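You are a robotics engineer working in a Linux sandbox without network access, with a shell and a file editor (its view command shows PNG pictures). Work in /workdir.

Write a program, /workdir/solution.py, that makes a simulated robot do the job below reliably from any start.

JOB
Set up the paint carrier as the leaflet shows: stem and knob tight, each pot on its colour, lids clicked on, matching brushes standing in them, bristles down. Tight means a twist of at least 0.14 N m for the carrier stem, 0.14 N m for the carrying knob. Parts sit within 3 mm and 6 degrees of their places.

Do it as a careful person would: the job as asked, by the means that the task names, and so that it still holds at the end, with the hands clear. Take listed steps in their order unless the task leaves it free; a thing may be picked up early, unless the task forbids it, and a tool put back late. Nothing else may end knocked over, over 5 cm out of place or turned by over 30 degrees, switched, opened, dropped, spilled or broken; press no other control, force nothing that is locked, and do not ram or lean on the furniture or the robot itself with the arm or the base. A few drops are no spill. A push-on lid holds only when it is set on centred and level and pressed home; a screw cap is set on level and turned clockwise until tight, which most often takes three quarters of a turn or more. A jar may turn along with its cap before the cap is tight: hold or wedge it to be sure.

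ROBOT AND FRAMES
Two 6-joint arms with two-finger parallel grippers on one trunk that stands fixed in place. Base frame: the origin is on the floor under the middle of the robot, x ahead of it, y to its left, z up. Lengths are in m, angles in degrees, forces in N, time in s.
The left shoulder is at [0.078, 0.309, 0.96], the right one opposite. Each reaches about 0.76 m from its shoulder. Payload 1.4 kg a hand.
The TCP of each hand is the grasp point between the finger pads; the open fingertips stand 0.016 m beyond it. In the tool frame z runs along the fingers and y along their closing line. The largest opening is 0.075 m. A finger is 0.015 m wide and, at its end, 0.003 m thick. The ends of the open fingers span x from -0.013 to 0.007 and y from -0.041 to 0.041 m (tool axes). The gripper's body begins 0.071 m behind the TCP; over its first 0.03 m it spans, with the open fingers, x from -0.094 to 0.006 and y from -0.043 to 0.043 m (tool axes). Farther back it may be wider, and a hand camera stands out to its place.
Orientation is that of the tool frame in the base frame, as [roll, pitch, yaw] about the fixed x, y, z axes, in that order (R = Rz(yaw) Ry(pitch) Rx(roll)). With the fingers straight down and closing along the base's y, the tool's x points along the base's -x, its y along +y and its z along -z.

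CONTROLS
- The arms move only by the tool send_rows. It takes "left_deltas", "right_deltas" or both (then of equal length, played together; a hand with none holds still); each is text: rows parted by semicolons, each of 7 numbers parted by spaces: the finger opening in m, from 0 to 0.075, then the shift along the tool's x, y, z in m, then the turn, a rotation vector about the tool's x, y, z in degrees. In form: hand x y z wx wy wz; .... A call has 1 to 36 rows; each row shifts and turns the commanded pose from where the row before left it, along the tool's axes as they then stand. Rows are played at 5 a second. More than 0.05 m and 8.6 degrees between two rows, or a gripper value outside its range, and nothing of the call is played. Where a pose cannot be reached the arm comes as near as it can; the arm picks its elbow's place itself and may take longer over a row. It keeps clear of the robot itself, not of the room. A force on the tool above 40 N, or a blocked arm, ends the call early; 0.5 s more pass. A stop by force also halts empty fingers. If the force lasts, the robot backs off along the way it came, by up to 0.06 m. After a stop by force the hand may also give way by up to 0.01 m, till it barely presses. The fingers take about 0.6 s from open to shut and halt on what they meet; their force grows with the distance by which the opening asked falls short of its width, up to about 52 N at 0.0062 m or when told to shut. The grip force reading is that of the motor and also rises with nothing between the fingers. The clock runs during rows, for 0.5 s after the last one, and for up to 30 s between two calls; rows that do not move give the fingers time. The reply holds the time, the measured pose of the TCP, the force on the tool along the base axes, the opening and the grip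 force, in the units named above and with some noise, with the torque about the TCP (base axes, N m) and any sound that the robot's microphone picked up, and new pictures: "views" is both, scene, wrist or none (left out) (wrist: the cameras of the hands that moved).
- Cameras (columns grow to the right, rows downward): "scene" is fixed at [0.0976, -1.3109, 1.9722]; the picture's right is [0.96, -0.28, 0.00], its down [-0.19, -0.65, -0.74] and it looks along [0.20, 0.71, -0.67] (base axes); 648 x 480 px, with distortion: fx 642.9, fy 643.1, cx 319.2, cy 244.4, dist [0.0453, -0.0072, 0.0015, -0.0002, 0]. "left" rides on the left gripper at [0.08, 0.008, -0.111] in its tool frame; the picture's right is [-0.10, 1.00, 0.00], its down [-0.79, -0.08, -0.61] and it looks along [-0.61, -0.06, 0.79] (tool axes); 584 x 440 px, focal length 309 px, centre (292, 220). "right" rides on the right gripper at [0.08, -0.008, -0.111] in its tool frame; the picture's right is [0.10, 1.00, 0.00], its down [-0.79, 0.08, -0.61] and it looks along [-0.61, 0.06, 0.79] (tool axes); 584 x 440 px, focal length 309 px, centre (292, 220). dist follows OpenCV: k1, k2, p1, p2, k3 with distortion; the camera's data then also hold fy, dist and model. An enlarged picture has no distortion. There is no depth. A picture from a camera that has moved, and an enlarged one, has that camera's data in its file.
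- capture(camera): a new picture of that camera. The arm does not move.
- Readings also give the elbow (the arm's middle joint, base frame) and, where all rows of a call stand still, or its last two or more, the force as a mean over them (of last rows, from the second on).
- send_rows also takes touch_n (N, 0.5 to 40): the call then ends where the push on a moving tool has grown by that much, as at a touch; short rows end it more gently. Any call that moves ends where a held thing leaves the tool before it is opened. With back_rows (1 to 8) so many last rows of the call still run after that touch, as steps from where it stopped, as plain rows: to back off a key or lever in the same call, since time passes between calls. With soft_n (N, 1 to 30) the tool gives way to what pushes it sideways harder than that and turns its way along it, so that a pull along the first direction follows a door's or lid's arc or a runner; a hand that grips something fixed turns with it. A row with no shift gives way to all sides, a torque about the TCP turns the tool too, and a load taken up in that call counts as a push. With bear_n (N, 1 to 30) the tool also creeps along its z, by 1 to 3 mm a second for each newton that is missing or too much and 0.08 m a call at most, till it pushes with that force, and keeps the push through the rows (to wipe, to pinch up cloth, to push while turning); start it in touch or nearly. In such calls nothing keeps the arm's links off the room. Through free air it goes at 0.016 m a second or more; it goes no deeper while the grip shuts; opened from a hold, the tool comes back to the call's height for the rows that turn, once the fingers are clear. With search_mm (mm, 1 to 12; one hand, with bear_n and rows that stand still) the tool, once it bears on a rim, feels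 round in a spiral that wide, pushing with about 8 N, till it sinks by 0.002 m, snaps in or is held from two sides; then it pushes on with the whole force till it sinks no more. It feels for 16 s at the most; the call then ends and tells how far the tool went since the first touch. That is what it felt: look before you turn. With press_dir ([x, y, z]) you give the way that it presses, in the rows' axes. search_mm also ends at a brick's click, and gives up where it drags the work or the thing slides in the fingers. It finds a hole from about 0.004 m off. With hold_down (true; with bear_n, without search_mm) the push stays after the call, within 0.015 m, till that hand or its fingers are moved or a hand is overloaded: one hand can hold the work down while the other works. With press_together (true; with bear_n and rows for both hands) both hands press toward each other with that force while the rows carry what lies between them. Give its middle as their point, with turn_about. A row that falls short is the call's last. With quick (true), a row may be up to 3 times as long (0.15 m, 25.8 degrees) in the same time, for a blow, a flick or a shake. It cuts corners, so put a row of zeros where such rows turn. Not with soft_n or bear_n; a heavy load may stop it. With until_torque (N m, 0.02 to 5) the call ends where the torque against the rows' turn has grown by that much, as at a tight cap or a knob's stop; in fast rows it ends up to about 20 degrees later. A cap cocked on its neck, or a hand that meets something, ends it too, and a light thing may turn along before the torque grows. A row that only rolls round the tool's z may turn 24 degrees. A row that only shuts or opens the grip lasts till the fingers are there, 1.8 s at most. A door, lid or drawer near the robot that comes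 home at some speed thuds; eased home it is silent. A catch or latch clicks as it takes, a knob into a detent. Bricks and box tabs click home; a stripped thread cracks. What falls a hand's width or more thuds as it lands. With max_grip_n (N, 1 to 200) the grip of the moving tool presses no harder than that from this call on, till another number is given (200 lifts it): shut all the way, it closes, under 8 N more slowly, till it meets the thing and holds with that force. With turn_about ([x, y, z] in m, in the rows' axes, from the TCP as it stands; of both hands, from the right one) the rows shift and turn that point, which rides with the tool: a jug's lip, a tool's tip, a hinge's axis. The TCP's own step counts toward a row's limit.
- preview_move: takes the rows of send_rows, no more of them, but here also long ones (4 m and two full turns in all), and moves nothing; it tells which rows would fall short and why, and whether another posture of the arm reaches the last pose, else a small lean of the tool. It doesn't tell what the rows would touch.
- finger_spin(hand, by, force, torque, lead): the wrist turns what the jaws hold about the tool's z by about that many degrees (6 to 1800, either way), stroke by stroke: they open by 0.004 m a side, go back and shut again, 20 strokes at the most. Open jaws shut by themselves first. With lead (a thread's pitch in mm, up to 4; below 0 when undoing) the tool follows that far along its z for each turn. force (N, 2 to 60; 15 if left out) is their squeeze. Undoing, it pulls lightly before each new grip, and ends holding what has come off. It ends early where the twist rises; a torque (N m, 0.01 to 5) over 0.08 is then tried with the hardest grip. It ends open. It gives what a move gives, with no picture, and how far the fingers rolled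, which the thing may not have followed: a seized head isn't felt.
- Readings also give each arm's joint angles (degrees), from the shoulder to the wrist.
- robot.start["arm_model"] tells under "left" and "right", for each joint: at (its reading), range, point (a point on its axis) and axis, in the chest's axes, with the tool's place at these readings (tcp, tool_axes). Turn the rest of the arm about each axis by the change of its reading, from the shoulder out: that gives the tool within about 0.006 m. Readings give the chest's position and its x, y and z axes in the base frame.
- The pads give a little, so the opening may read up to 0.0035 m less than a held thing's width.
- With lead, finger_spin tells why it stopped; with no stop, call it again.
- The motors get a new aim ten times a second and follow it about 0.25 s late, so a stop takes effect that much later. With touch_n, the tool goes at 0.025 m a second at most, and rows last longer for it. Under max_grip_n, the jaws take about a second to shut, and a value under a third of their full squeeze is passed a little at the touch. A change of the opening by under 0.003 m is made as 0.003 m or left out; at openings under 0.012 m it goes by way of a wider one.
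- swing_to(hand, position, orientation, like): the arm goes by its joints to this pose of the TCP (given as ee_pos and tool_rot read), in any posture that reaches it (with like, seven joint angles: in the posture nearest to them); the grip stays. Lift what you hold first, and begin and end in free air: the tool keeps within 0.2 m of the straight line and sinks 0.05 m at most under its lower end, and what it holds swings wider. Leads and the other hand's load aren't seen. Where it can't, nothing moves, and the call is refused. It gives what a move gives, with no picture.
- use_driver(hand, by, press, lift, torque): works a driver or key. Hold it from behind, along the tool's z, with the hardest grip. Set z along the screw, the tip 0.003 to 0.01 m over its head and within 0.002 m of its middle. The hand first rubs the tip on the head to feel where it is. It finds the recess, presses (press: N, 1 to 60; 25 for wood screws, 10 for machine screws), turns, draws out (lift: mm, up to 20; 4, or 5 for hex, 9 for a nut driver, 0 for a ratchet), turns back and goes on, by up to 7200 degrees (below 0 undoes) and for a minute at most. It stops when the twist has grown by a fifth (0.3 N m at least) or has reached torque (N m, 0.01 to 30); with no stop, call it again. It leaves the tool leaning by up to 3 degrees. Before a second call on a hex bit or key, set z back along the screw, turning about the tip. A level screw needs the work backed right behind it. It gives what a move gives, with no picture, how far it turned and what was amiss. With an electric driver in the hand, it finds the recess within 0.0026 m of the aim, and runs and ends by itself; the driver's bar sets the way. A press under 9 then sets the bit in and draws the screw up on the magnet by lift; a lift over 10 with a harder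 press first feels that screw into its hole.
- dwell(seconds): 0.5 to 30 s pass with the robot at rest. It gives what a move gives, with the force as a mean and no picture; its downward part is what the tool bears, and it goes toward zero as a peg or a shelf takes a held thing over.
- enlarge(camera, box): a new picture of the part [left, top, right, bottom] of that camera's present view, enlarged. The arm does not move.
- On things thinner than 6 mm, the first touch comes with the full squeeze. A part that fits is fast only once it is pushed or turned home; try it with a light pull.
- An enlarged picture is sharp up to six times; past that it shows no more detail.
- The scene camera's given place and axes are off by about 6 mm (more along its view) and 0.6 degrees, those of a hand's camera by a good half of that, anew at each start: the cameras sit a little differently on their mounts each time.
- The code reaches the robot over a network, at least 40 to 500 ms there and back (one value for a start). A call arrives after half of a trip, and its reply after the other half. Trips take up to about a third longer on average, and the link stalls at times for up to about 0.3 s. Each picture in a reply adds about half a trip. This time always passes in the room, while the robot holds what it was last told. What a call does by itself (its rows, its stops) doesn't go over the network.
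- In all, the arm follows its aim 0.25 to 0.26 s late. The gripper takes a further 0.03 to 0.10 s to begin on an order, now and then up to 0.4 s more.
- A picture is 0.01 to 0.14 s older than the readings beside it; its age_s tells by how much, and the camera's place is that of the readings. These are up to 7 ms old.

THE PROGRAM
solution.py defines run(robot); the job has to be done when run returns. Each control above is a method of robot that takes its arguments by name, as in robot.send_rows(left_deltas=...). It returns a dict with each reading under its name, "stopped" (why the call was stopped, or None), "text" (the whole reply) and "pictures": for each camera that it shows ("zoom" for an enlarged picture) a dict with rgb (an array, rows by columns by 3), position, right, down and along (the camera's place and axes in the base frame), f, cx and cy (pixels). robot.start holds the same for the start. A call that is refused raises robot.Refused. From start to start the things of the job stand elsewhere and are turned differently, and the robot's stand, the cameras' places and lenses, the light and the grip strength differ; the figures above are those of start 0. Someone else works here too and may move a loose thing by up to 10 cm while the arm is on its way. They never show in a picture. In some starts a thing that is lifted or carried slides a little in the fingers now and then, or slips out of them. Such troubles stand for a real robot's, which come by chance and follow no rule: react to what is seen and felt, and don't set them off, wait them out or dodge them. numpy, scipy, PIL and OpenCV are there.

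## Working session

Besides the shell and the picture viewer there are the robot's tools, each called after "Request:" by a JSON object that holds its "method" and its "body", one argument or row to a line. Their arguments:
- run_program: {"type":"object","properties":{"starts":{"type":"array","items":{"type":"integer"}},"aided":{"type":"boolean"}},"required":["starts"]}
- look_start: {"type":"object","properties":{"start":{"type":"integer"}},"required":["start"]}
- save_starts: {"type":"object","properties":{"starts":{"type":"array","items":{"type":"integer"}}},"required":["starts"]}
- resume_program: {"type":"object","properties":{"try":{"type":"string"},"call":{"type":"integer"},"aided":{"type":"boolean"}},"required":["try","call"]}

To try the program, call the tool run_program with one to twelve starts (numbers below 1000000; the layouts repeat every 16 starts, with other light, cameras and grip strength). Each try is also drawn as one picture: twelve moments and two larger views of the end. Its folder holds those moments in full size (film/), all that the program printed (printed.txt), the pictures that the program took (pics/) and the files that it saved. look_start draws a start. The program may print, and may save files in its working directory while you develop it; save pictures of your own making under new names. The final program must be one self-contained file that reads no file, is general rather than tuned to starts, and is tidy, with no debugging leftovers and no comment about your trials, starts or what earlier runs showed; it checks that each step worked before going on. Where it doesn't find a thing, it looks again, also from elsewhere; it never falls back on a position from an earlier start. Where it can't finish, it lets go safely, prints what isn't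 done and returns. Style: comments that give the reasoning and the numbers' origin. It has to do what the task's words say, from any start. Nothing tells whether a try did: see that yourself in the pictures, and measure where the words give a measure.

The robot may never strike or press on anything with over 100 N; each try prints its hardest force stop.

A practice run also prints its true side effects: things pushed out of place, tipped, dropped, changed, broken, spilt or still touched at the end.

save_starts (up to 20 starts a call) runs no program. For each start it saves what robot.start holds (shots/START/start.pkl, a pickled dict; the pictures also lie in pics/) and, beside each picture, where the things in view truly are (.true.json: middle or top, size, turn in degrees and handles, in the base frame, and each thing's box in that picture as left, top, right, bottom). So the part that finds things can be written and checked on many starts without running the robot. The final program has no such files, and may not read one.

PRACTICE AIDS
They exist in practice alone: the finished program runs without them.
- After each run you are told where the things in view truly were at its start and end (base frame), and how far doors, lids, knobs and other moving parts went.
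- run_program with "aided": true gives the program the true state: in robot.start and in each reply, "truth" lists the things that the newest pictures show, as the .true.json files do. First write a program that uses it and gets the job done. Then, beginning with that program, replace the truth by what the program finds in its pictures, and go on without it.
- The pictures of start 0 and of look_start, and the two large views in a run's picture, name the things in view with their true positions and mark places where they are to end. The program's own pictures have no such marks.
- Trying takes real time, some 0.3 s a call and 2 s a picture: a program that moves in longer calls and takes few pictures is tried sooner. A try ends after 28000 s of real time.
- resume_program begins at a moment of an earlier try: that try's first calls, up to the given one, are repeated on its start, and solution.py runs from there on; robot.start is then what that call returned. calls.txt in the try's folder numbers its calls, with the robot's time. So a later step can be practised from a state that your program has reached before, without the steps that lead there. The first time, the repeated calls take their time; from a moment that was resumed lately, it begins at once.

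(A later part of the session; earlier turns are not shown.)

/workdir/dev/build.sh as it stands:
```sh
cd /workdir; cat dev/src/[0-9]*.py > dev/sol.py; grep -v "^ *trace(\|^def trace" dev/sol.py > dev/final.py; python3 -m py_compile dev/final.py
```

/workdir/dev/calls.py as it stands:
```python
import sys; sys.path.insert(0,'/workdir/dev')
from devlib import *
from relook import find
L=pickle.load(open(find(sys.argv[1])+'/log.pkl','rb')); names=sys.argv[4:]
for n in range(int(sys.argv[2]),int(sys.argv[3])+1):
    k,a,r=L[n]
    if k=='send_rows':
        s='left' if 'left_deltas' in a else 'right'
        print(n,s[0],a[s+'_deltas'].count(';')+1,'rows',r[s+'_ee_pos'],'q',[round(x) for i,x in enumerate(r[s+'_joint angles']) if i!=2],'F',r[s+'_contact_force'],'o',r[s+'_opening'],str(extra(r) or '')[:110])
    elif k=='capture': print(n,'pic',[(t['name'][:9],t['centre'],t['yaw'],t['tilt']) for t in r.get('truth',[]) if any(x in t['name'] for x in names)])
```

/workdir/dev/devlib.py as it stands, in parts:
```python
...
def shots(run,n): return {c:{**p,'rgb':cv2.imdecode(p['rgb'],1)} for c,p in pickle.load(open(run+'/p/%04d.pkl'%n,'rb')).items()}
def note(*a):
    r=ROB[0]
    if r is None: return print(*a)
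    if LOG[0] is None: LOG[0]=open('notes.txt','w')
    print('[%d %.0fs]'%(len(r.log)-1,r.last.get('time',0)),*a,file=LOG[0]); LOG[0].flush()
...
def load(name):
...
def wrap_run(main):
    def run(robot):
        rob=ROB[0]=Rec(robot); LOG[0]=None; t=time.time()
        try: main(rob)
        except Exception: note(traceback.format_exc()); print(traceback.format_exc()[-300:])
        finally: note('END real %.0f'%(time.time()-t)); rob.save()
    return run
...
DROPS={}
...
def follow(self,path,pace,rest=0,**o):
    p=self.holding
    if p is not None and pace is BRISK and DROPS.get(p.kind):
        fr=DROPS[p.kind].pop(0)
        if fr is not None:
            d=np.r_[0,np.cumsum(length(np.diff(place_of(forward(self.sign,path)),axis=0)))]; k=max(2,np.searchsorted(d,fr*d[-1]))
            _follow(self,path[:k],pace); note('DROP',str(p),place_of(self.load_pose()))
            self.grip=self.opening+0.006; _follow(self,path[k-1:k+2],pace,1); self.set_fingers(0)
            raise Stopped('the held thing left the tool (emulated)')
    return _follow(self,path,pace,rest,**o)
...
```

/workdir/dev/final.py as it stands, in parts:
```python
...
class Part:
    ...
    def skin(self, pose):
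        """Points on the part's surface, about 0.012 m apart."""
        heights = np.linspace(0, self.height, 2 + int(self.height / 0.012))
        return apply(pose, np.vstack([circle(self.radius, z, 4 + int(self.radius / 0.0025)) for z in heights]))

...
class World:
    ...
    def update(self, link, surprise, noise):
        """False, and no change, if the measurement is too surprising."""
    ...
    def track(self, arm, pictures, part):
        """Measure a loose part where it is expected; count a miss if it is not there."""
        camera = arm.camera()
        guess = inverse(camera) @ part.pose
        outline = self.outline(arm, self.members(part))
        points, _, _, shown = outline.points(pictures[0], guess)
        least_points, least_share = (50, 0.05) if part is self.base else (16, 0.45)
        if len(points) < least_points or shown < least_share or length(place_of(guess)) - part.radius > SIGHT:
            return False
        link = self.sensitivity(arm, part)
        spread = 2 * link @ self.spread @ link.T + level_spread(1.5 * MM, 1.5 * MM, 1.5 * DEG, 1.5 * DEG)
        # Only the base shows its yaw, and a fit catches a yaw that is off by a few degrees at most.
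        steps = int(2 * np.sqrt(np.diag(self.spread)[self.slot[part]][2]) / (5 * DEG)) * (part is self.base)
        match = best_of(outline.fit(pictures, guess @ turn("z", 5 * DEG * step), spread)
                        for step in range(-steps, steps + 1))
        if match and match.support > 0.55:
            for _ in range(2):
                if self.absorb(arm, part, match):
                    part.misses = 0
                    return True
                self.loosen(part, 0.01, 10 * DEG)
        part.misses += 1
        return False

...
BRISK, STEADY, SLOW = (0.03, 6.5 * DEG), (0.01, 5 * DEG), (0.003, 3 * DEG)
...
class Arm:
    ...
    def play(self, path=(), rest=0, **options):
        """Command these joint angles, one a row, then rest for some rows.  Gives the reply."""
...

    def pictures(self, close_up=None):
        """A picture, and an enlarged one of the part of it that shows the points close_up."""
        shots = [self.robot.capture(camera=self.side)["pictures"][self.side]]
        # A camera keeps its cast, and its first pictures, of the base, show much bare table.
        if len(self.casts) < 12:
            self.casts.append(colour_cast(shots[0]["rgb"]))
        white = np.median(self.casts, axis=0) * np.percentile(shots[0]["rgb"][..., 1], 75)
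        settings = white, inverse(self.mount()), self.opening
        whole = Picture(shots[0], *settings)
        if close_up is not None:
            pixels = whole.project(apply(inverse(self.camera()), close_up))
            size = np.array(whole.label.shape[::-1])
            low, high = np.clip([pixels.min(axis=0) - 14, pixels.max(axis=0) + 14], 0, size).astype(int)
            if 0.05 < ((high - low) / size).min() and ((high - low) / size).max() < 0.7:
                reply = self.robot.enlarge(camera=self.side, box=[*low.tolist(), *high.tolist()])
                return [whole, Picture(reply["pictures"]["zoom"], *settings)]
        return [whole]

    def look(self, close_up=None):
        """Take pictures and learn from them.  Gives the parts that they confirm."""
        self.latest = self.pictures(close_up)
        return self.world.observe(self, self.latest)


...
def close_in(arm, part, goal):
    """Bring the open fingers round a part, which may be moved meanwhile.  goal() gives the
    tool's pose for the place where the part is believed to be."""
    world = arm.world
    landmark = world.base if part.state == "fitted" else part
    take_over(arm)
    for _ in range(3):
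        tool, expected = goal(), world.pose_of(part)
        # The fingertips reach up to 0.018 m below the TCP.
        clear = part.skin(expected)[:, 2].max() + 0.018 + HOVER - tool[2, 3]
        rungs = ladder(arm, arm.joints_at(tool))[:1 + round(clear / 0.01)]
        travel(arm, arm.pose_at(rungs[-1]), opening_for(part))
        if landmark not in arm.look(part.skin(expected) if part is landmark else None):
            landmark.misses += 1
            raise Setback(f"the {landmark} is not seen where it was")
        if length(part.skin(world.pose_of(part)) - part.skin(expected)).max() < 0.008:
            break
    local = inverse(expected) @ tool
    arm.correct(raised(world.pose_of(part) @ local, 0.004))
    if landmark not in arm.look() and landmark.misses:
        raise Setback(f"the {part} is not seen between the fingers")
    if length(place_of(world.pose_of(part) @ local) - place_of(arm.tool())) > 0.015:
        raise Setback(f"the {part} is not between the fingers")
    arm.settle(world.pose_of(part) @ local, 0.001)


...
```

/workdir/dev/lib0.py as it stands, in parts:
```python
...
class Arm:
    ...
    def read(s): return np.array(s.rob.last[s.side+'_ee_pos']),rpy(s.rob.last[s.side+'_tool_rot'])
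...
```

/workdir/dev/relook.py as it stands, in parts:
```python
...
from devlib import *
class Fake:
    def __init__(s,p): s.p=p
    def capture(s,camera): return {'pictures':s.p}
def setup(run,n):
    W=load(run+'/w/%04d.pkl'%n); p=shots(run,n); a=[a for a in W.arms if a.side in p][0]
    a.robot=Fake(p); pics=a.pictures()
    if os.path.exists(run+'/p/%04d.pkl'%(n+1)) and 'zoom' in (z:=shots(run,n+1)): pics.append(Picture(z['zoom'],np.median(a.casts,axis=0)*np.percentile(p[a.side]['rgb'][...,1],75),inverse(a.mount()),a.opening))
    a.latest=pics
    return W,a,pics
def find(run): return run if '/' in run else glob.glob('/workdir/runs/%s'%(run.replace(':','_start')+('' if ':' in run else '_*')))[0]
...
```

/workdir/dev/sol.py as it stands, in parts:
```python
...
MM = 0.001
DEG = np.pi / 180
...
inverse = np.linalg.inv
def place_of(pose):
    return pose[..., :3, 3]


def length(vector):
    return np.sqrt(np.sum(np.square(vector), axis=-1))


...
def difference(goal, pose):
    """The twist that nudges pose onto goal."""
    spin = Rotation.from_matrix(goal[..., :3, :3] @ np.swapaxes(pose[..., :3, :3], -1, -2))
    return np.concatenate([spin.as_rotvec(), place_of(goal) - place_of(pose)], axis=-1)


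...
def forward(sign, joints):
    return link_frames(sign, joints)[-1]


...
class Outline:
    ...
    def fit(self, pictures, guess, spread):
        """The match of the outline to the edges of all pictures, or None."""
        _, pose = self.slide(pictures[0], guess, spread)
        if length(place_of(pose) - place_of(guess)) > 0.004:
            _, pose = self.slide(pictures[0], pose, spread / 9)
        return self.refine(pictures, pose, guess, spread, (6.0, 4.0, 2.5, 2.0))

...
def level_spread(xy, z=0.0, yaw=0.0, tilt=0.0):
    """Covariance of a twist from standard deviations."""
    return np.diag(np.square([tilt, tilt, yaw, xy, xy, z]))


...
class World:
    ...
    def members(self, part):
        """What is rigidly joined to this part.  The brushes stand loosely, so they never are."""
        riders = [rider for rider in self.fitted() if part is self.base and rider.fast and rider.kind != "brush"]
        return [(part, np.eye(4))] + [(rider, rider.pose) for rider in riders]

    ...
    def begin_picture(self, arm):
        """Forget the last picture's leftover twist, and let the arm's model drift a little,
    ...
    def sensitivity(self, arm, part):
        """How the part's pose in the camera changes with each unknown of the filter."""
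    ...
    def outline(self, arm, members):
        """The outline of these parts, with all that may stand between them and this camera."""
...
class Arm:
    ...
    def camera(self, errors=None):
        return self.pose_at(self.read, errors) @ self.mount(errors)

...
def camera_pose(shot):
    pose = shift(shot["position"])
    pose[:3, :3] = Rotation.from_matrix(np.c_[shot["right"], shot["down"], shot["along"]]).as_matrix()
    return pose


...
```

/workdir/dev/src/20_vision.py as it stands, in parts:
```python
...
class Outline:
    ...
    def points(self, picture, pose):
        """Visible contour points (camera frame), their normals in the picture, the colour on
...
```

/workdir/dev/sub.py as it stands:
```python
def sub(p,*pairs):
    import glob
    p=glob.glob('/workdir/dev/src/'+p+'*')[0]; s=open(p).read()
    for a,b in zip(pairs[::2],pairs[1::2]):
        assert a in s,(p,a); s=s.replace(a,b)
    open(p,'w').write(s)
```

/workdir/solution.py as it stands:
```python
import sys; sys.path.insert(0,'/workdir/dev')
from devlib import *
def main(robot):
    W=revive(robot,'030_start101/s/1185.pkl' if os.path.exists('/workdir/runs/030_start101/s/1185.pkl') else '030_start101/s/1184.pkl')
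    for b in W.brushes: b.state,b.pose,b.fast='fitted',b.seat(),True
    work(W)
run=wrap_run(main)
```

```bash
cd /workdir; python3 dev/relook.py 031:101 41 49 72 76 100 129 | cut -c1-200 && cat > /tmp/a.py <<'E'
import sys; sys.path.insert(0,'/workdir/dev')
from devlib import *
from relook import *
run=find('031:101')
for n in (41,49,72,76,100,103,125,129,156,160,163):
    W,a,pics=setup(run,n); W.begin_picture(a); out=[]
    for part in (W.base,W.brushes[2]):
        guess=inverse(a.camera())@part.pose; o=W.outline(a,W.members(part)); pts,_,_,shown=o.points(pics[0],guess)
        link=W.sensitivity(a,part); spread=2*link@W.spread@link.T+level_spread(1.5*MM,1.5*MM,1.5*DEG,1.5*DEG)
        m=o.fit(pics,guess,spread); out+=[len(pts),round(shown,2),m and round(m.support,2),'|']
    print(n,*out)
E
python3 /tmp/a.py
```

```text
41 [] miss ['base', 'green brush']
49 ['base'] miss ['green brush']
72 ['base'] miss []
76 [] miss ['green brush']
100 ['base'] miss []
129 [] miss ['base', 'green brush']
41 320 0.26 0.12 | 59 0.49 None |
49 251 0.28 0.58 | 2 0.1 None |
72 78 0.06 0.91 | 29 0.36 0.98 |
76 50 0.03 0.98 | 9 0.11 0.62 |
100 268 0.29 0.62 | 0 0.0 None |
103 265 0.29 0.68 | 0 0.0 None |
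125 51 0.03 1.0 | 10 0.12 0.97 |
129 68 0.05 0.72 | 45 0.4 0.95 |
156 80 0.06 0.94 | 29 0.36 0.99 |
160 178 0.16 0.66 | 59 0.76 1.0 |
163 246 0.17 0.54 | 81 0.74 1.0 |
```

View /workdir/dev/m.png

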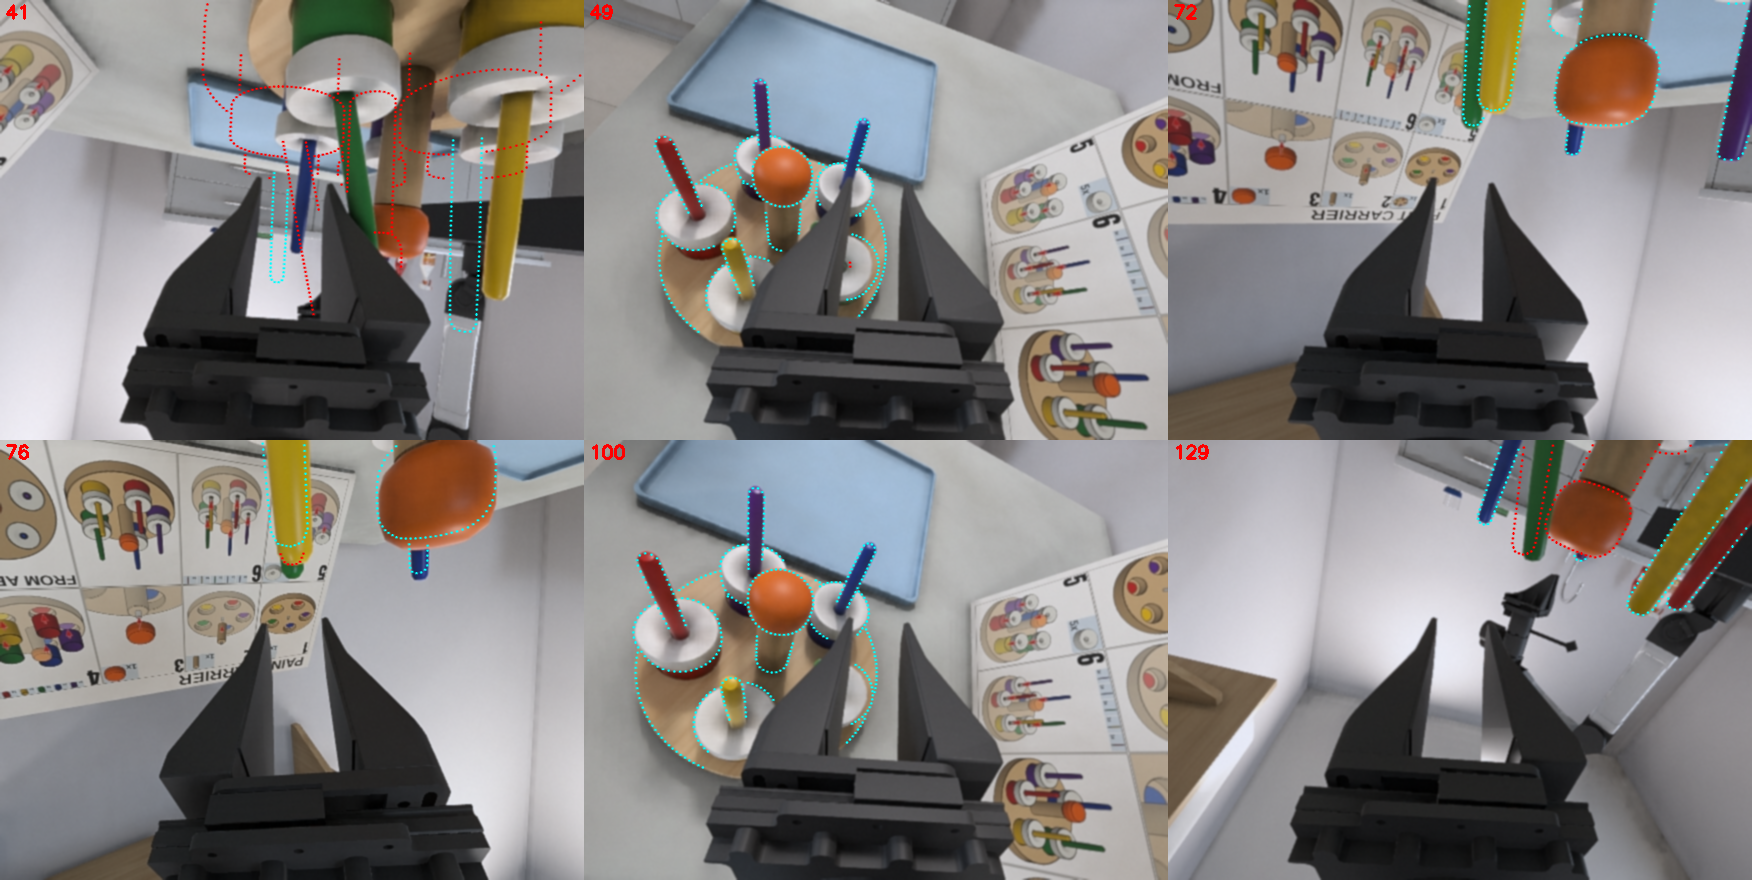

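```bash
cd /workdir; python3 dev/calls.py 031:101 36 48 xx | cut -c1-200; cat > /tmp/a.py <<'E'
import sys; sys.path.insert(0,'/workdir/dev')
from devlib import *
from relook import *
run=find('031:101'); L=pickle.load(open(run+'/log.pkl','rb'))
for n in (41,46,49,72,76,129):
    W,a,pics=setup(run,n); sh=shots(run,n)[a.side]
    print(n,a.side,'age',sh.get('age_s'),'cam vs readings',(difference(camera_pose(sh),forward(a.sign,a.read)@a.nominal_mount)/np.repeat([DEG,MM],3)).round(1),'aim-read',((a.aim-a.read)/DEG).round(1),'q',(a.read/DEG).round())
print([k for k in L[41][2]], L[40][2]['text'][:300])
E
python3 /tmp/a.py
```

```text
36 r 24 rows [0.5255, -0.1224, 0.9525] q [12, 57, 29, 82, 52, -37] F [4.3, 1.1, 0.8] o 0.014 
37 r 3 rows [0.5251, -0.1229, 0.9516] q [12, 57, 30, 82, 52, -37] F [3.7, 0.2, 0.6] o 0.014 
38 pic []
40 r 13 rows [0.5224, -0.0107, 0.845] q [22, 65, 41, 65, 40, -80] F [6.4, 0.7, -0.9] o 0.032 
41 pic []
42 r 6 rows [0.5283, -0.0097, 0.8926] q [21, 65, 31, 73, 40, -80] F [-5.5, -0.6, 0.3] o 0.032 
43 r 6 rows [0.537, -0.0077, 0.9145] q [21, 70, 16, 81, 40, -81] F [-1.0, 0.5, -2.8] o 0.032 
44 r 27 rows [0.2553, -0.5097, 0.9914] q [-46, 2, 99, 67, 90, -4] F [2.0, -1.5, 0.4] o 0.016 
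45 l 19 rows [0.3799, 0.0694, 0.9611] q [36, 22, 82, 60, 90, -2] F [-1.3, 2.0, -2.3] o 0.0152 
46 pic []
47 l 19 rows [0.2477, 0.5006, 0.9911] q [-46, 0, 102, 67, 92, -3] F [1.5, 1.8, -0.4] o 0.0152 
48 r 23 rows [0.5174, -0.0284, 0.937] q [12, 52, 75, 31, 23, 101] F [-1.7, 0.1, 0.1] o 0.025 
41 right age 0.033 cam vs readings [ 0.5 -1.3 -0.1  3.4  0.2  4.8] aim-read [-0.  -2.5  4.3 -4.4  0.9  0.9] q [ 21.  65.  41.  65.  40. -80.]
46 left age 0.03 cam vs readings [ 0.   0.  -0.  -0.3 -0.2  0.1] aim-read [ 0.2 -0.5  0.8 -0.4 -0.   0.3] q [36. 22. 82. 60. 90. -2.]
49 right age 0.035 cam vs readings [ 0.   0.   0.2  1.  -0.6  0.1] aim-read [ 0.1 -1.3  3.3 -4.1  0.2  2.4] q [ 12.  52.  75.  31.  23. 101.]
72 right age 0.04 cam vs readings [ 0.1 -0.   0.1 -0.1 -0.3  0.1] aim-read [ 0.4  0.2  0.8 -1.7  1.3  0.7] q [ 32.  18. 116. -18.  88.  -3.]
76 left age 0.041 cam vs readings [ 0.2  0.1 -0.1  0.3  0.3 -2.6] aim-read [ 0.2 -1.1  2.6 -1.3  0.2  0.2] q [ 50.  62.  33.  72. 151.  77.]
129 right age 0.029 cam vs readings [ 0.1  0.  -0.1 -0.5 -1.  -0.5] aim-read [ 0.2 -0.2  2.1 -3.1  0.7  0.7] q [ 14.  36. 101. -21.  15. -43.]
['stopped', 'text', 'taken', 'truth'] time: 2719.1
left_ee_pos: [0.2464, 0.504, 0.9894]
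left_tool_rot: [177.7, 11.7, -138.1]
left_contact_force: [0.8, 0.2, 0.6]
left_torque: [-0.01, -0.03, -0.01]
left_opening: 0.0152
left_grasp_force: 0.1
left_joint angles: [-46.0, -0.4, 0.0, 102.0, 66.6, 91.5, -4.0]
left_elbow: [0.0731, 0.313, 1.224]
r
```

```bash
cd /workdir; cat > /tmp/a.py <<'E'
import sys; sys.path.insert(0,'/workdir/dev')
from devlib import *
from relook import *
for r in ('030:11','030:40','030:6'):
    run=find(r); D=[]; Z=[]
    for f in sorted(glob.glob(run+'/w/*')):
        n=int(f[-8:-4]); W=load(f); p=pickle.load(open(run+'/p/%04d.pkl'%n,'rb')); a=[a for a in W.arms if a.side in p][0]; sh=p[a.side]
        d=difference(camera_pose(sh),forward(a.sign,a.read)@a.nominal_mount); D.append([length(d[:3])/DEG,length(d[3:])/MM])
        if os.path.exists(run+'/p/%04d.pkl'%(n+1)):
            z=pickle.load(open(run+'/p/%04d.pkl'%(n+1),'rb'))
            if 'zoom' in z: d=difference(camera_pose(z['zoom']),camera_pose(sh)); Z.append([length(d[:3])/DEG,length(d[3:])/MM])
    print(r,sh['age_s'],np.percentile(D,[10,50,75,90,99],axis=0).T.round(2).tolist(),'zoom',np.percentile(Z,[10,50,75,90,99],axis=0).T.round(2).tolist())
print({k:v for k,v in sh.items() if k!='rgb'})
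E
python3 /tmp/a.py
```

```text
030:11 0.04 [[0.05, 0.09, 0.11, 0.14, 0.2], [0.25, 0.54, 0.89, 1.14, 1.52]] zoom [[0.0, 0.01, 0.01, 0.01, 0.03], [0.0, 0.0, 0.1, 0.1, 0.14]]
030:40 0.053 [[0.05, 0.1, 0.13, 0.16, 0.21], [0.29, 0.67, 1.08, 1.44, 1.89]] zoom [[0.0, 0.01, 0.01, 0.01, 0.17], [0.0, 0.0, 0.1, 0.1, 0.57]]
030:6 0.073 [[0.05, 0.1, 0.13, 0.17, 0.22], [0.34, 0.68, 0.97, 1.26, 1.51]] zoom [[0.0, 0.0, 0.01, 0.01, 0.04], [0.0, 0.0, 0.1, 0.1, 0.14]]
{'position': array([ 0.26, -0.27,  1.16]), 'right': array([-0.85, -0.28, -0.45]), 'down': array([-0.51,  0.66,  0.55]), 'along': array([ 0.15,  0.69, -0.7 ]), 'f': 308.9, 'cx': 292.0, 'cy': 220.0, 'age_s': 0.073}
```

```bash
cd /workdir; cat > /tmp/a.py <<'E'
import sys; sys.path.insert(0,'/workdir/dev')
from devlib import *
from relook import *
run=find('030:40'); L=pickle.load(open(run+'/log.pkl','rb'))
for f in sorted(glob.glob(run+'/w/*'))[::9]:
    n=int(f[-8:-4]); W=load(f); p=pickle.load(open(run+'/p/%04d.pkl'%n,'rb')); a=[a for a in W.arms if a.side in p][0]; sh=p[a.side]
    d=difference(camera_pose(sh),forward(a.sign,a.read)@a.nominal_mount); k=L[n-1]
    last=np.array(k[1].get(a.side+'_deltas','0 9 9 9 9 9 9').split(';')[-1].split(),float)
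    print(n,a.side[0],(d[:3]/DEG).round(2),(d[3:]/MM).round(1),'last row %.1f'%(length(last[1:4])/MM),(place_of(forward(a.sign,a.read))).round(2))
E
python3 /tmp/a.py
```

```text
3 r [-0.09  0.   -0.13] [-0.1  0.9  0.3] last row 4.0 [ 0.33 -0.06  0.96]
21 r [-0.06  0.04 -0.08] [-0.4  0.4  1. ] last row 8.3 [ 0.36 -0.28  0.96]
40 l [-0.02 -0.03 -0.18] [ 0.2  0.4 -0.1] last row 8.6 [0.36 0.18 1.01]
59 r [ 0.07  0.04 -0.08] [ 0.2 -1.  -0.2] last row 7.3 [ 0.22 -0.43  0.91]
87 l [ 0.03  0.03 -0.09] [0.2 0.3 0. ] last row 0.0 [ 0.27 -0.02  0.87]
135 r [-0.14 -0.1  -0.06] [-1.8 -0.   0.2] last row 0.0 [ 0.27 -0.02  0.85]
175 r [-0.1  -0.04 -0.11] [-0.4  0.8  0.1] last row 0.0 [ 0.27 -0.02  0.89]
218 r [-0.06 -0.16 -0.09] [-1.7  0.3  0.1] last row 0.1 [ 0.27 -0.02  0.88]
271 r [-0.   -0.16 -0.1 ] [-1.4  0.1  0.1] last row 0.0 [ 0.27 -0.02  0.88]
317 l [0.   0.04 0.01] [-0.5  0.7  0.3] last row 0.0 [ 0.34 -0.02  0.8 ]
351 l [-0.03 -0.08  0.  ] [-0.3 -0.2  0. ] last row 9.4 [0.42 0.41 0.84]
393 r [-0.05 -0.01 -0.04] [-0.4  0.5  0.1] last row 9.8 [ 0.27 -0.02  0.92]
431 l [-0.05  0.01  0.03] [-0.2 -0.3  0.4] last row 0.0 [0.3  0.04 0.79]
469 l [-0.01 -0.08 -0.04] [-0.1  0.  -0.1] last row 0.0 [0.34 0.   0.8 ]
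513 l [0.06 0.01 0.04] [0.  0.6 0.3] last row 6.2 [0.23 0.23 0.8 ]
558 l [-0.05 -0.02 -0.02] [-0.3 -0.2  0.4] last row 2.2 [0.22 0.31 0.78]
601 r [ 0.08  0.04 -0.01] [ 0.3 -0.9 -0.4] last row 0.0 [ 0.23 -0.07  0.83]
643 l [-0.06 -0.05  0.05] [-0.3 -0.4  0.5] last row 9.6 [0.3  0.05 0.85]
691 r [0.09 0.04 0.02] [ 0.2 -0.5 -0.9] last row 0.0 [ 0.34 -0.04  0.9 ]
735 r [0.06 0.07 0.06] [ 0.1 -0.7 -0.9] last row 0.0 [ 0.28 -0.09  0.85]
781 r [0.02 0.04 0.03] [ 0.1 -0.3 -0.7] last row 0.0 [ 0.33 -0.    0.85]
813 r [0.04 0.03 0.  ] [-0.1 -0.6 -0.5] last row 0.0 [ 0.33 -0.03  0.9 ]
852 r [0.07 0.06 0.01] [-0.2 -1.1 -1.1] last row 10.0 [ 0.33 -0.02  0.92]
891 r [-0.08 -0.09 -0.08] [-1.   0.4  0.3] last row 0.0 [ 0.24 -0.16  0.94]
```

```bash
cd /workdir; python3 - <<'E'
import sys; sys.path.insert(0,'dev')
from sub import sub
sub('40','''        shots = [self.robot.capture(camera=self.side)["pictures"][self.side]]
''','''        shots = [self.still_shot()]
''','''    def pictures(self, close_up=None):''','''    def still_shot(self):
        """At rest, a picture's camera place is within 2 mm of the last readings."""
        shot = self.robot.capture(camera=self.side)["pictures"][self.side]
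        if length(shot["position"] - place_of(forward(self.sign, self.read) @ self.nominal_mount)) > 0.003:
            self.play(rest=4)
            shot = self.robot.capture(camera=self.side)["pictures"][self.side]
        return shot

    def pictures(self, close_up=None):''')
sub('80','''        if landmark not in arm.look(part.skin(expected) if part is landmark else None):
            landmark.misses += 1
''','''        seen = arm.look(part.skin(expected) if part is landmark else None)
        # A finger may hide the part from here; then its surroundings have to do.
        if landmark not in seen and (landmark.misses or not seen):
            landmark.misses += 1
''')
sub('30','''(50, 0.05) if part is self.base else (16, 0.45)''','''(50, 0.05) if part is self.base else (16, 0.45 if part in self.sought else 0.25)''')
s=open('dev/relook.py').read()
s=s.replace("class Fake:","Arm.still_shot=lambda s: s.robot.capture(camera=s.side)['pictures'][s.side]\nclass Fake:") if 'still_shot' not in s else s
open('dev/relook.py','w').write(s)
E
sh dev/build.sh; cp dev/final.py solution.py; wc solution.py
```

```text
  2420  15141 122850 solution.py
```

Request:
{"method": "run_program", "body": {
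  "starts": [117,26]
}}

```text
start 117: the program ran to its end; ended at 1696 s after 949 calls; force stops 0; side effects: none; picture: runs/032_start117/film.png
truly, at the start (base frame, m): carrier base middle [0.467, 0.005, 0.761], turned -73.0 degrees; red pot middle [0.68, 0.429, 0.767], turned 14.0 degrees; red stubby brush middle [0.519, -0.282, 0.756], turned -96.0 degrees; yellow pot middle [0.44, 0.204, 0.771], turned -90.0 degrees; yellow stubby brush middle [0.509, -0.378, 0.756], turned -96.0 degrees; green pot middle [0.528, 0.305, 0.771], turned -178.0 degrees; green stubby brush middle [0.524, -0.234, 0.756], turned -96.0 degrees; blue pot middle [0.44, 0.376, 0.771], turned -90.0 degrees; blue stubby brush middle [0.514, -0.33, 0.756], turned -96.0 degrees; purple pot middle [0.725, 0.256, 0.767], turned -80.0 degrees; purple stubby brush middle [0.504, -0.425, 0.756], turned -96.0 degrees; funnel lid middle [0.335, 0.376, 0.752], turned 90.0 degrees; funnel lid middle [0.335, 0.29, 0.752], turned 90.0 degrees; funnel lid middle [0.335, 0.204, 0.752], turned 90.0 degrees; funnel lid middle [0.363, -0.228, 0.752], turned 84.0 degrees; funnel lid middle [0.34, -0.332, 0.752], turned -2.0 degrees
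truly, at the end (base frame, m): carrier base middle [0.454, 0.011, 0.761], turned -132.0 degrees; red pot middle [0.404, 0.057, 0.779], turned -78.0 degrees; red stubby brush middle [0.404, 0.056, 0.824], turned 81.0 degrees; yellow pot middle [0.395, -0.023, 0.779], turned -147.0 degrees; yellow stubby brush middle [0.395, -0.022, 0.824], turned 69.0 degrees; green pot middle [0.468, -0.055, 0.779], turned 143.0 degrees; green stubby brush middle [0.468, -0.055, 0.824], turned -161.0 degrees; blue pot middle [0.521, 0.005, 0.779], turned -121.0 degrees; blue stubby brush middle [0.522, 0.005, 0.824], turned -52.0 degrees; purple pot middle [0.481, 0.074, 0.779], turned 156.0 degrees; purple stubby brush middle [0.481, 0.074, 0.824], turned -62.0 degrees; funnel lid middle [0.481, 0.074, 0.801], turned -42.0 degrees; funnel lid middle [0.468, -0.055, 0.801], turned -20.0 degrees; funnel lid middle [0.522, 0.005, 0.801], turned -75.0 degrees; funnel lid middle [0.404, 0.057, 0.801], turned -112.0 degrees; funnel lid middle [0.395, -0.023, 0.801], turned 161.0 degrees
The carrier is set up.

start 26: the program ran to its end; ended at 1501 s after 981 calls; force stops 0; side effects: none; picture: runs/032_start26/film.png
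truly, at the start (base frame, m): carrier base middle [0.489, -0.061, 0.761], turned -176.0 degrees; red pot middle [0.599, 0.337, 0.771], turned -90.0 degrees; red stubby brush middle [0.564, -0.318, 0.756], turned -98.0 degrees; yellow pot middle [0.494, 0.165, 0.771], turned -90.0 degrees; yellow stubby brush middle [0.551, -0.413, 0.756], turned -98.0 degrees; green pot middle [0.554, 0.258, 0.771], turned 25.0 degrees; green stubby brush middle [0.571, -0.271, 0.756], turned -98.0 degrees; blue pot middle [0.494, 0.337, 0.771], turned -90.0 degrees; blue stubby brush middle [0.558, -0.366, 0.756], turned -98.0 degrees; purple pot middle [0.609, 0.18, 0.771], turned -77.0 degrees; purple stubby brush middle [0.545, -0.461, 0.756], turned -98.0 degrees; funnel lid middle [0.389, 0.337, 0.752], turned 90.0 degrees; funnel lid middle [0.389, 0.251, 0.752], turned 90.0 degrees; funnel lid middle [0.389, 0.165, 0.752], turned 90.0 degrees; funnel lid middle [0.41, -0.259, 0.752], turned 82.0 degrees; funnel lid middle [0.376, -0.345, 0.752], turned 96.0 degrees
truly, at the end (base frame, m): carrier base middle [0.477, -0.045, 0.761], turned 13.0 degrees; red pot middle [0.493, -0.111, 0.779], turned 5.0 degrees; red stubby brush middle [0.494, -0.11, 0.824], turned -166.0 degrees; yellow pot middle [0.545, -0.051, 0.779], turned 105.0 degrees; yellow stubby brush middle [0.545, -0.05, 0.824], turned -54.0 degrees; green pot middle [0.504, 0.017, 0.779], turned -120.0 degrees; green stubby brush middle [0.503, 0.017, 0.824], turned -66.0 degrees; blue pot middle [0.426, 0.0, 0.779], turned 108.0 degrees; blue stubby brush middle [0.426, -0.001, 0.824], turned 72.0 degrees; purple pot middle [0.419, -0.08, 0.779], turned -22.0 degrees; purple stubby brush middle [0.42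, -0.079, 0.824], turned 65.0 degrees; funnel lid middle [0.419, -0.08, 0.801], turned 116.0 degrees; funnel lid middle [0.426, 0.0, 0.801], turned 62.0 degrees; funnel lid middle [0.504, 0.017, 0.801], turned -11.0 degrees; funnel lid middle [0.545, -0.051, 0.801], turned 104.0 degrees; funnel lid middle [0.493, -0.111, 0.801], turned -153.0 degrees
The carrier is set up.
```

```bash
cd /workdir; cp dev/final.py dev/good_032.py; python3 - <<'E'
s=open('dev/devlib.py').read()
s=s.replace('''    if p is not None and pace is BRISK and DROPS.get(p.kind):
        fr=DROPS[p.kind].pop(0)
''','''    if p is not None and DROPS.get(p.kind) and (pace is BRISK or DROPS[p.kind][0]=='lift'):
        fr=DROPS[p.kind].pop(0)
        if fr=='lift': fr=1.0
''')
open('dev/devlib.py','w').write(s)
E
cat > dev/drops.py <<'E'
import sys; sys.path.insert(0,'/workdir/dev')
from devlib import *
def main(robot):
    g=np.random.default_rng(int(robot.start['pictures']['left']['rgb'].sum()))
    pick=lambda: ['lift',0.15,0.3,0.5,0.7,0.9][g.integers(6)]
    DROPS.clear(); DROPS.update(stem=[pick()],knob=[pick()],**{k:[None]*g.integers(5)+[pick()] for k in('pot','lid','brush')})
    note('DROPS',DROPS); sol.run(robot)
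run=wrap_run(main)
E
cp dev/drops.py solution.py
```

```text
(no output)
```

Request:
{"method": "run_program", "body": {
  "starts": [1,2,3,4],
  "aided": true
}}

```text
start 1: the program ran to its end; ended at 559 s after 251 calls; force stops 0; side effects: none; picture: runs/033_start1/film.png
truly, at the start (base frame, m): carrier base middle [0.414, -0.109, 0.761], turned 129.0 degrees; red pot middle [0.56, 0.34, 0.771], turned 179.0 degrees; red stubby brush middle [0.501, -0.362, 0.756], turned -90.0 degrees; yellow pot middle [0.433, 0.142, 0.771], turned -88.0 degrees; yellow stubby brush middle [0.501, -0.458, 0.756], turned -90.0 degrees; green pot middle [0.497, 0.234, 0.771], turned 29.0 degrees; green stubby brush middle [0.501, -0.314, 0.756], turned -90.0 degrees; blue pot middle [0.427, 0.314, 0.771], turned -88.0 degrees; blue stubby brush middle [0.501, -0.41, 0.756], turned -90.0 degrees; purple pot middle [0.513, 0.125, 0.771], turned -12.0 degrees; purple stubby brush middle [0.501, -0.506, 0.756], turned -90.0 degrees; funnel lid middle [0.322, 0.31, 0.752], turned 92.0 degrees; funnel lid middle [0.325, 0.224, 0.752], turned 92.0 degrees; funnel lid middle [0.328, 0.138, 0.752], turned 92.0 degrees; funnel lid middle [0.34, -0.324, 0.752], turned 90.0 degrees; funnel lid middle [0.34, -0.41, 0.752], turned 90.0 degrees
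truly, at the end (base frame, m): carrier base middle [0.414, -0.109, 0.761], turned 129.0 degrees; red pot middle [0.56, 0.34, 0.771], turned 179.0 degrees; red stubby brush middle [0.501, -0.362, 0.756], turned -90.0 degrees; yellow pot middle [0.432, 0.142, 0.771], turned -88.0 degrees; yellow stubby brush middle [0.501, -0.458, 0.756], turned -90.0 degrees; green pot middle [0.497, 0.234, 0.771], turned 29.0 degrees; green stubby brush middle [0.501, -0.314, 0.756], turned -90.0 degrees; blue pot middle [0.427, 0.314, 0.771], turned -88.0 degrees; blue stubby brush middle [0.501, -0.41, 0.756], turned -90.0 degrees; purple pot middle [0.337, 0.035, 0.767], turned 43.0 degrees; purple stubby brush middle [0.501, -0.506, 0.756], turned -90.0 degrees; funnel lid middle [0.322, 0.31, 0.752], turned 92.0 degrees; funnel lid middle [0.325, 0.224, 0.752], turned 92.0 degrees; funnel lid middle [0.328, 0.138, 0.752], turned 92.0 degrees; funnel lid middle [0.34, -0.324, 0.752], turned 90.0 degrees; funnel lid middle [0.34, -0.41, 0.752], turned 90.0 degrees
Setback: the held thing left the tool (emulated)
Setback: the held thing left the tool (emulated)
Setback: no grip takes the stem from where it lies to its place
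Setback: no grip takes the stem from where it lies to its place
Setback: no grip takes the stem from where it lies to its place
Setback: no grip takes the stem from where it lies to its place
Setback: no grip takes the stem from where it lies to its place
Setback: no grip takes the stem from where it lies to its place
Setback: no grip takes the stem from where it lies to its place
Setback: no grip takes the stem from where it lies to its place
Setback: no grip takes the stem from where it lies to its place
Setback: no grip takes the stem from where it lies to its place
Not done: stem, knob, red pot, yellow pot, green pot, blue pot, purple pot, lid, lid, lid, lid, lid, red brush, yellow brush, green brush, blue brush, purple brush

start 2: the program ran to its end; ended at 2323 s after 1262 calls; force stops 0; side effects: none; picture: runs/033_start2/film.png
truly, at the start (base frame, m): carrier base middle [0.471, -0.069, 0.761], turned -83.0 degrees; red pot middle [0.545, 0.326, 0.771], turned -90.0 degrees; red stubby brush middle [0.509, -0.311, 0.756], turned -87.0 degrees; yellow pot middle [0.44, 0.154, 0.771], turned -90.0 degrees; yellow stubby brush middle [0.515, -0.406, 0.756], turned -87.0 degrees; green pot middle [0.645, 0.169, 0.767], turned -123.0 degrees; green stubby brush middle [0.507, -0.263, 0.756], turned -87.0 degrees; blue pot middle [0.44, 0.326, 0.771], turned -90.0 degrees; blue stubby brush middle [0.512, -0.359, 0.756], turned -87.0 degrees; purple pot middle [0.661, 0.26, 0.767], turned 161.0 degrees; purple stubby brush middle [0.518, -0.454, 0.756], turned -87.0 degrees; funnel lid middle [0.335, 0.326, 0.752], turned 90.0 degrees; funnel lid middle [0.335, 0.24, 0.752], turned 90.0 degrees; funnel lid middle [0.335, 0.154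, 0.752], turned 90.0 degrees; funnel lid middle [0.346, -0.282, 0.752], turned 93.0 degrees; funnel lid middle [0.351, -0.368, 0.752], turned 93.0 degrees
truly, at the end (base frame, m): carrier base middle [0.471, -0.072, 0.761], turned -141.0 degrees; red pot middle [0.429, -0.019, 0.779], turned -70.0 degrees; red stubby brush middle [0.429, -0.019, 0.824], turned -10.0 degrees; yellow pot middle [0.408, -0.096, 0.779], turned -159.0 degrees; yellow stubby brush middle [0.408, -0.095, 0.824], turned 130.0 degrees; green pot middle [0.474, -0.14, 0.779], turned 86.0 degrees; green stubby brush middle [0.473, -0.139, 0.824], turned 84.0 degrees; blue pot middle [0.536, -0.09, 0.779], turned 121.0 degrees; blue stubby brush middle [0.537, -0.088, 0.824], turned 10.0 degrees; purple pot middle [0.509, -0.015, 0.779], turned 49.0 degrees; purple stubby brush middle [0.509, -0.016, 0.824], turned 0.0 degrees; funnel lid middle [0.509, -0.015, 0.801], turned -43.0 degrees; funnel lid middle [0.429, -0.019, 0.801], turned 37.0 degrees; funnel lid middle [0.408, -0.096, 0.801], turned 46.0 degrees; funnel lid middle [0.536, -0.09, 0.801], turned -55.0 degrees; funnel lid middle [0.474, -0.14, 0.801], turned 50.0 degrees
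Setback: the held thing left the tool (emulated)
Setback: the held thing left the tool (emulated)
Setback: the held thing left the tool (emulated)
Setback: the held thing left the tool (emulated)
Setback: a straight move lies outside the left arm's range
Setback: the lid is not seen where it was
Setback: the held thing left the tool (emulated)
The carrier is set up.

start 3: the program ran to its end; ended at 686 s after 356 calls; force stops 0; side effects: none; picture: runs/033_start3/film.png
truly, at the start (base frame, m): carrier base middle [0.483, -0.004, 0.761], turned -98.0 degrees; red pot middle [0.599, 0.399, 0.771], turned -124.0 degrees; red stubby brush middle [0.565, -0.281, 0.756], turned -97.0 degrees; yellow pot middle [0.478, 0.213, 0.771], turned -87.0 degrees; yellow stubby brush middle [0.553, -0.376, 0.756], turned -97.0 degrees; green pot middle [0.705, 0.302, 0.767], turned 53.0 degrees; green stubby brush middle [0.571, -0.233, 0.756], turned -97.0 degrees; blue pot middle [0.469, 0.385, 0.771], turned -87.0 degrees; blue stubby brush middle [0.559, -0.329, 0.756], turned -97.0 degrees; purple pot middle [0.593, 0.195, 0.771], turned 79.0 degrees; purple stubby brush middle [0.547, -0.424, 0.756], turned -97.0 degrees; funnel lid middle [0.364, 0.379, 0.752], turned 93.0 degrees; funnel lid middle [0.369, 0.293, 0.752], turned 93.0 degrees; funnel lid middle [0.373, 0.207, 0.752], turned 93.0 degrees; funnel lid middle [0.41, -0.223, 0.752], turned 83.0 degrees; funnel lid middle [0.411, -0.304, 0.752], turned 65.0 degrees
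truly, at the end (base frame, m): carrier base middle [0.484, -0.001, 0.761], turned -99.0 degrees; red pot middle [0.599, 0.399, 0.771], turned -124.0 degrees; red stubby brush middle [0.573, -0.274, 0.756], turned -100.0 degrees; yellow stubby brush middle [0.556, -0.368, 0.756], turned -100.0 degrees; green pot middle [0.705, 0.302, 0.767], turned 53.0 degrees; green stubby brush middle [0.582, -0.226, 0.756], turned -100.0 degrees; blue pot middle [0.469, 0.385, 0.771], turned -87.0 degrees; blue stubby brush middle [0.565, -0.321, 0.756], turned -100.0 degrees; purple pot middle [0.593, 0.195, 0.771], turned 79.0 degrees; purple stubby brush middle [0.548, -0.415, 0.756], turned -100.0 degrees; funnel lid middle [0.373, 0.207, 0.752], turned 93.0 degrees; funnel lid middle [0.421, -0.211, 0.752], turned 79.0 degrees; funnel lid middle [0.418, -0.29, 0.752], turned 62.0 degrees; carrier stem middle [0.484, -0.001, 0.817], turned 45.0 degrees; carrying knob middle [0.56, -0.158, 0.755], turned 102.0 degrees; carrier tray middle [0.474, 0.299, 0.746], turned -87.0 degrees
Setback: the held thing left the tool (emulated)
Setback: the held thing left the tool (emulated)
Setback: the fingers shut to 0.0438 m, which is not the knob's width
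Setback: the fingers shut to 0.0438 m, which is not the knob's width
Setback: the fingers shut to 0.0438 m, which is not the knob's width
Setback: no grip takes the knob from where it lies to its place
Setback: no grip takes the knob from where it lies to its place
Setback: no grip takes the knob from where it lies to its place
Setback: no grip takes the knob from where it lies to its place
Setback: no grip takes the knob from where it lies to its place
Setback: no grip takes the knob from where it lies to its place
Setback: no grip takes the knob from where it lies to its place
Setback: no grip takes the knob from where it lies to its place
Setback: no grip takes the knob from where it lies to its place
Setback: no grip takes the knob from where it lies to its place
Not done: knob, red pot, yellow pot, green pot, blue pot, purple pot, lid, lid, lid, lid, lid, red brush, yellow brush, green brush, blue brush, purple brush

start 4: the program ran to its end; ended at 2937 s after 1353 calls; force stops 0; side effects: none; picture: runs/033_start4/film.png
truly, at the start (base frame, m): carrier base middle [0.375, -0.043, 0.761], turned -179.0 degrees; red pot middle [0.448, 0.359, 0.771], turned -89.0 degrees; red stubby brush middle [0.421, -0.309, 0.756], turned -97.0 degrees; yellow pot middle [0.347, 0.185, 0.771], turned -89.0 degrees; yellow stubby brush middle [0.409, -0.404, 0.756], turned -97.0 degrees; green pot middle [0.413, 0.274, 0.771], turned 118.0 degrees; green stubby brush middle [0.426, -0.261, 0.756], turned -97.0 degrees; blue pot middle [0.343, 0.357, 0.771], turned -89.0 degrees; blue stubby brush middle [0.415, -0.356, 0.756], turned -97.0 degrees; purple pot middle [0.421, 0.19, 0.771], turned 161.0 degrees; purple stubby brush middle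 [0.403, -0.452, 0.756], turned -97.0 degrees; funnel lid middle [0.238, 0.354, 0.752], turned 91.0 degrees; funnel lid middle [0.24, 0.268, 0.752], turned 91.0 degrees; funnel lid middle [0.242, 0.182, 0.752], turned 91.0 degrees; funnel lid middle [0.265, -0.251, 0.752], turned 83.0 degrees; funnel lid middle [0.255, -0.337, 0.752], turned 83.0 degrees
truly, at the end (base frame, m): carrier base middle [0.37, -0.038, 0.761], turned -75.0 degrees; red pot middle [0.304, -0.055, 0.779], turned -98.0 degrees; red stubby brush middle [0.305, -0.055, 0.824], turned 35.0 degrees; yellow pot middle [0.366, -0.106, 0.779], turned -116.0 degrees; yellow stubby brush middle [0.365, -0.106, 0.824], turned -104.0 degrees; green pot middle [0.434, -0.063, 0.779], turned 81.0 degrees; green stubby brush middle [0.44, -0.208, 0.746], turned 86.0 degrees; blue pot middle [0.413, 0.015, 0.779], turned 8.0 degrees; blue stubby brush middle [0.413, 0.015, 0.824], turned 37.0 degrees; purple stubby brush middle [0.333, 0.02, 0.824], turned 33.0 degrees; funnel lid middle [0.413, 0.015, 0.801], turned -97.0 degrees; funnel lid middle [0.366, -0.106, 0.801], turned 9.0 degrees; funnel lid middle [0.434, -0.063, 0.801], turned -146.0 degrees; funnel lid middle [0.304, -0.055, 0.801], turned -100.0 degrees; funnel lid middle [0.333, 0.019, 0.801], turned -35.0 degrees; carrier stem middle [0.37, -0.038, 0.817], turned 43.0 degrees
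Setback: the held thing left the tool (emulated)
Setback: the held thing left the tool (emulated)
Setback: the held thing left the tool (emulated)
Setback: the held thing left the tool (emulated)
Setback: no grip takes the lid from where it lies to its place
Setback: no grip takes the lid from where it lies to its place
Setback: no grip takes the lid from where it lies to its place
Setback: no grip takes the lid from where it lies to its place
Setback: the held thing left the tool (emulated)
Setback: no grip takes the green brush from where it lies to its place
Setback: no grip takes the green brush from where it lies to its place
Setback: no grip takes the green brush from where it lies to its place
Setback: no grip takes the green brush from where it lies to its place
Setback: no grip takes the green brush from where it lies to its place
Setback: no grip takes the green brush from where it lies to its place
Setback: no grip takes the green brush from where it lies to its place
Setback: no grip takes the green brush from where it lies to its place
Setback: no grip takes the green brush from where it lies to its place
Setback: no grip takes the green brush from where it lies to its place
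Setback: no grip takes the green brush from where it lies to its place
Setback: no grip takes the green brush from where it lies to its place
Not done: green brush
```

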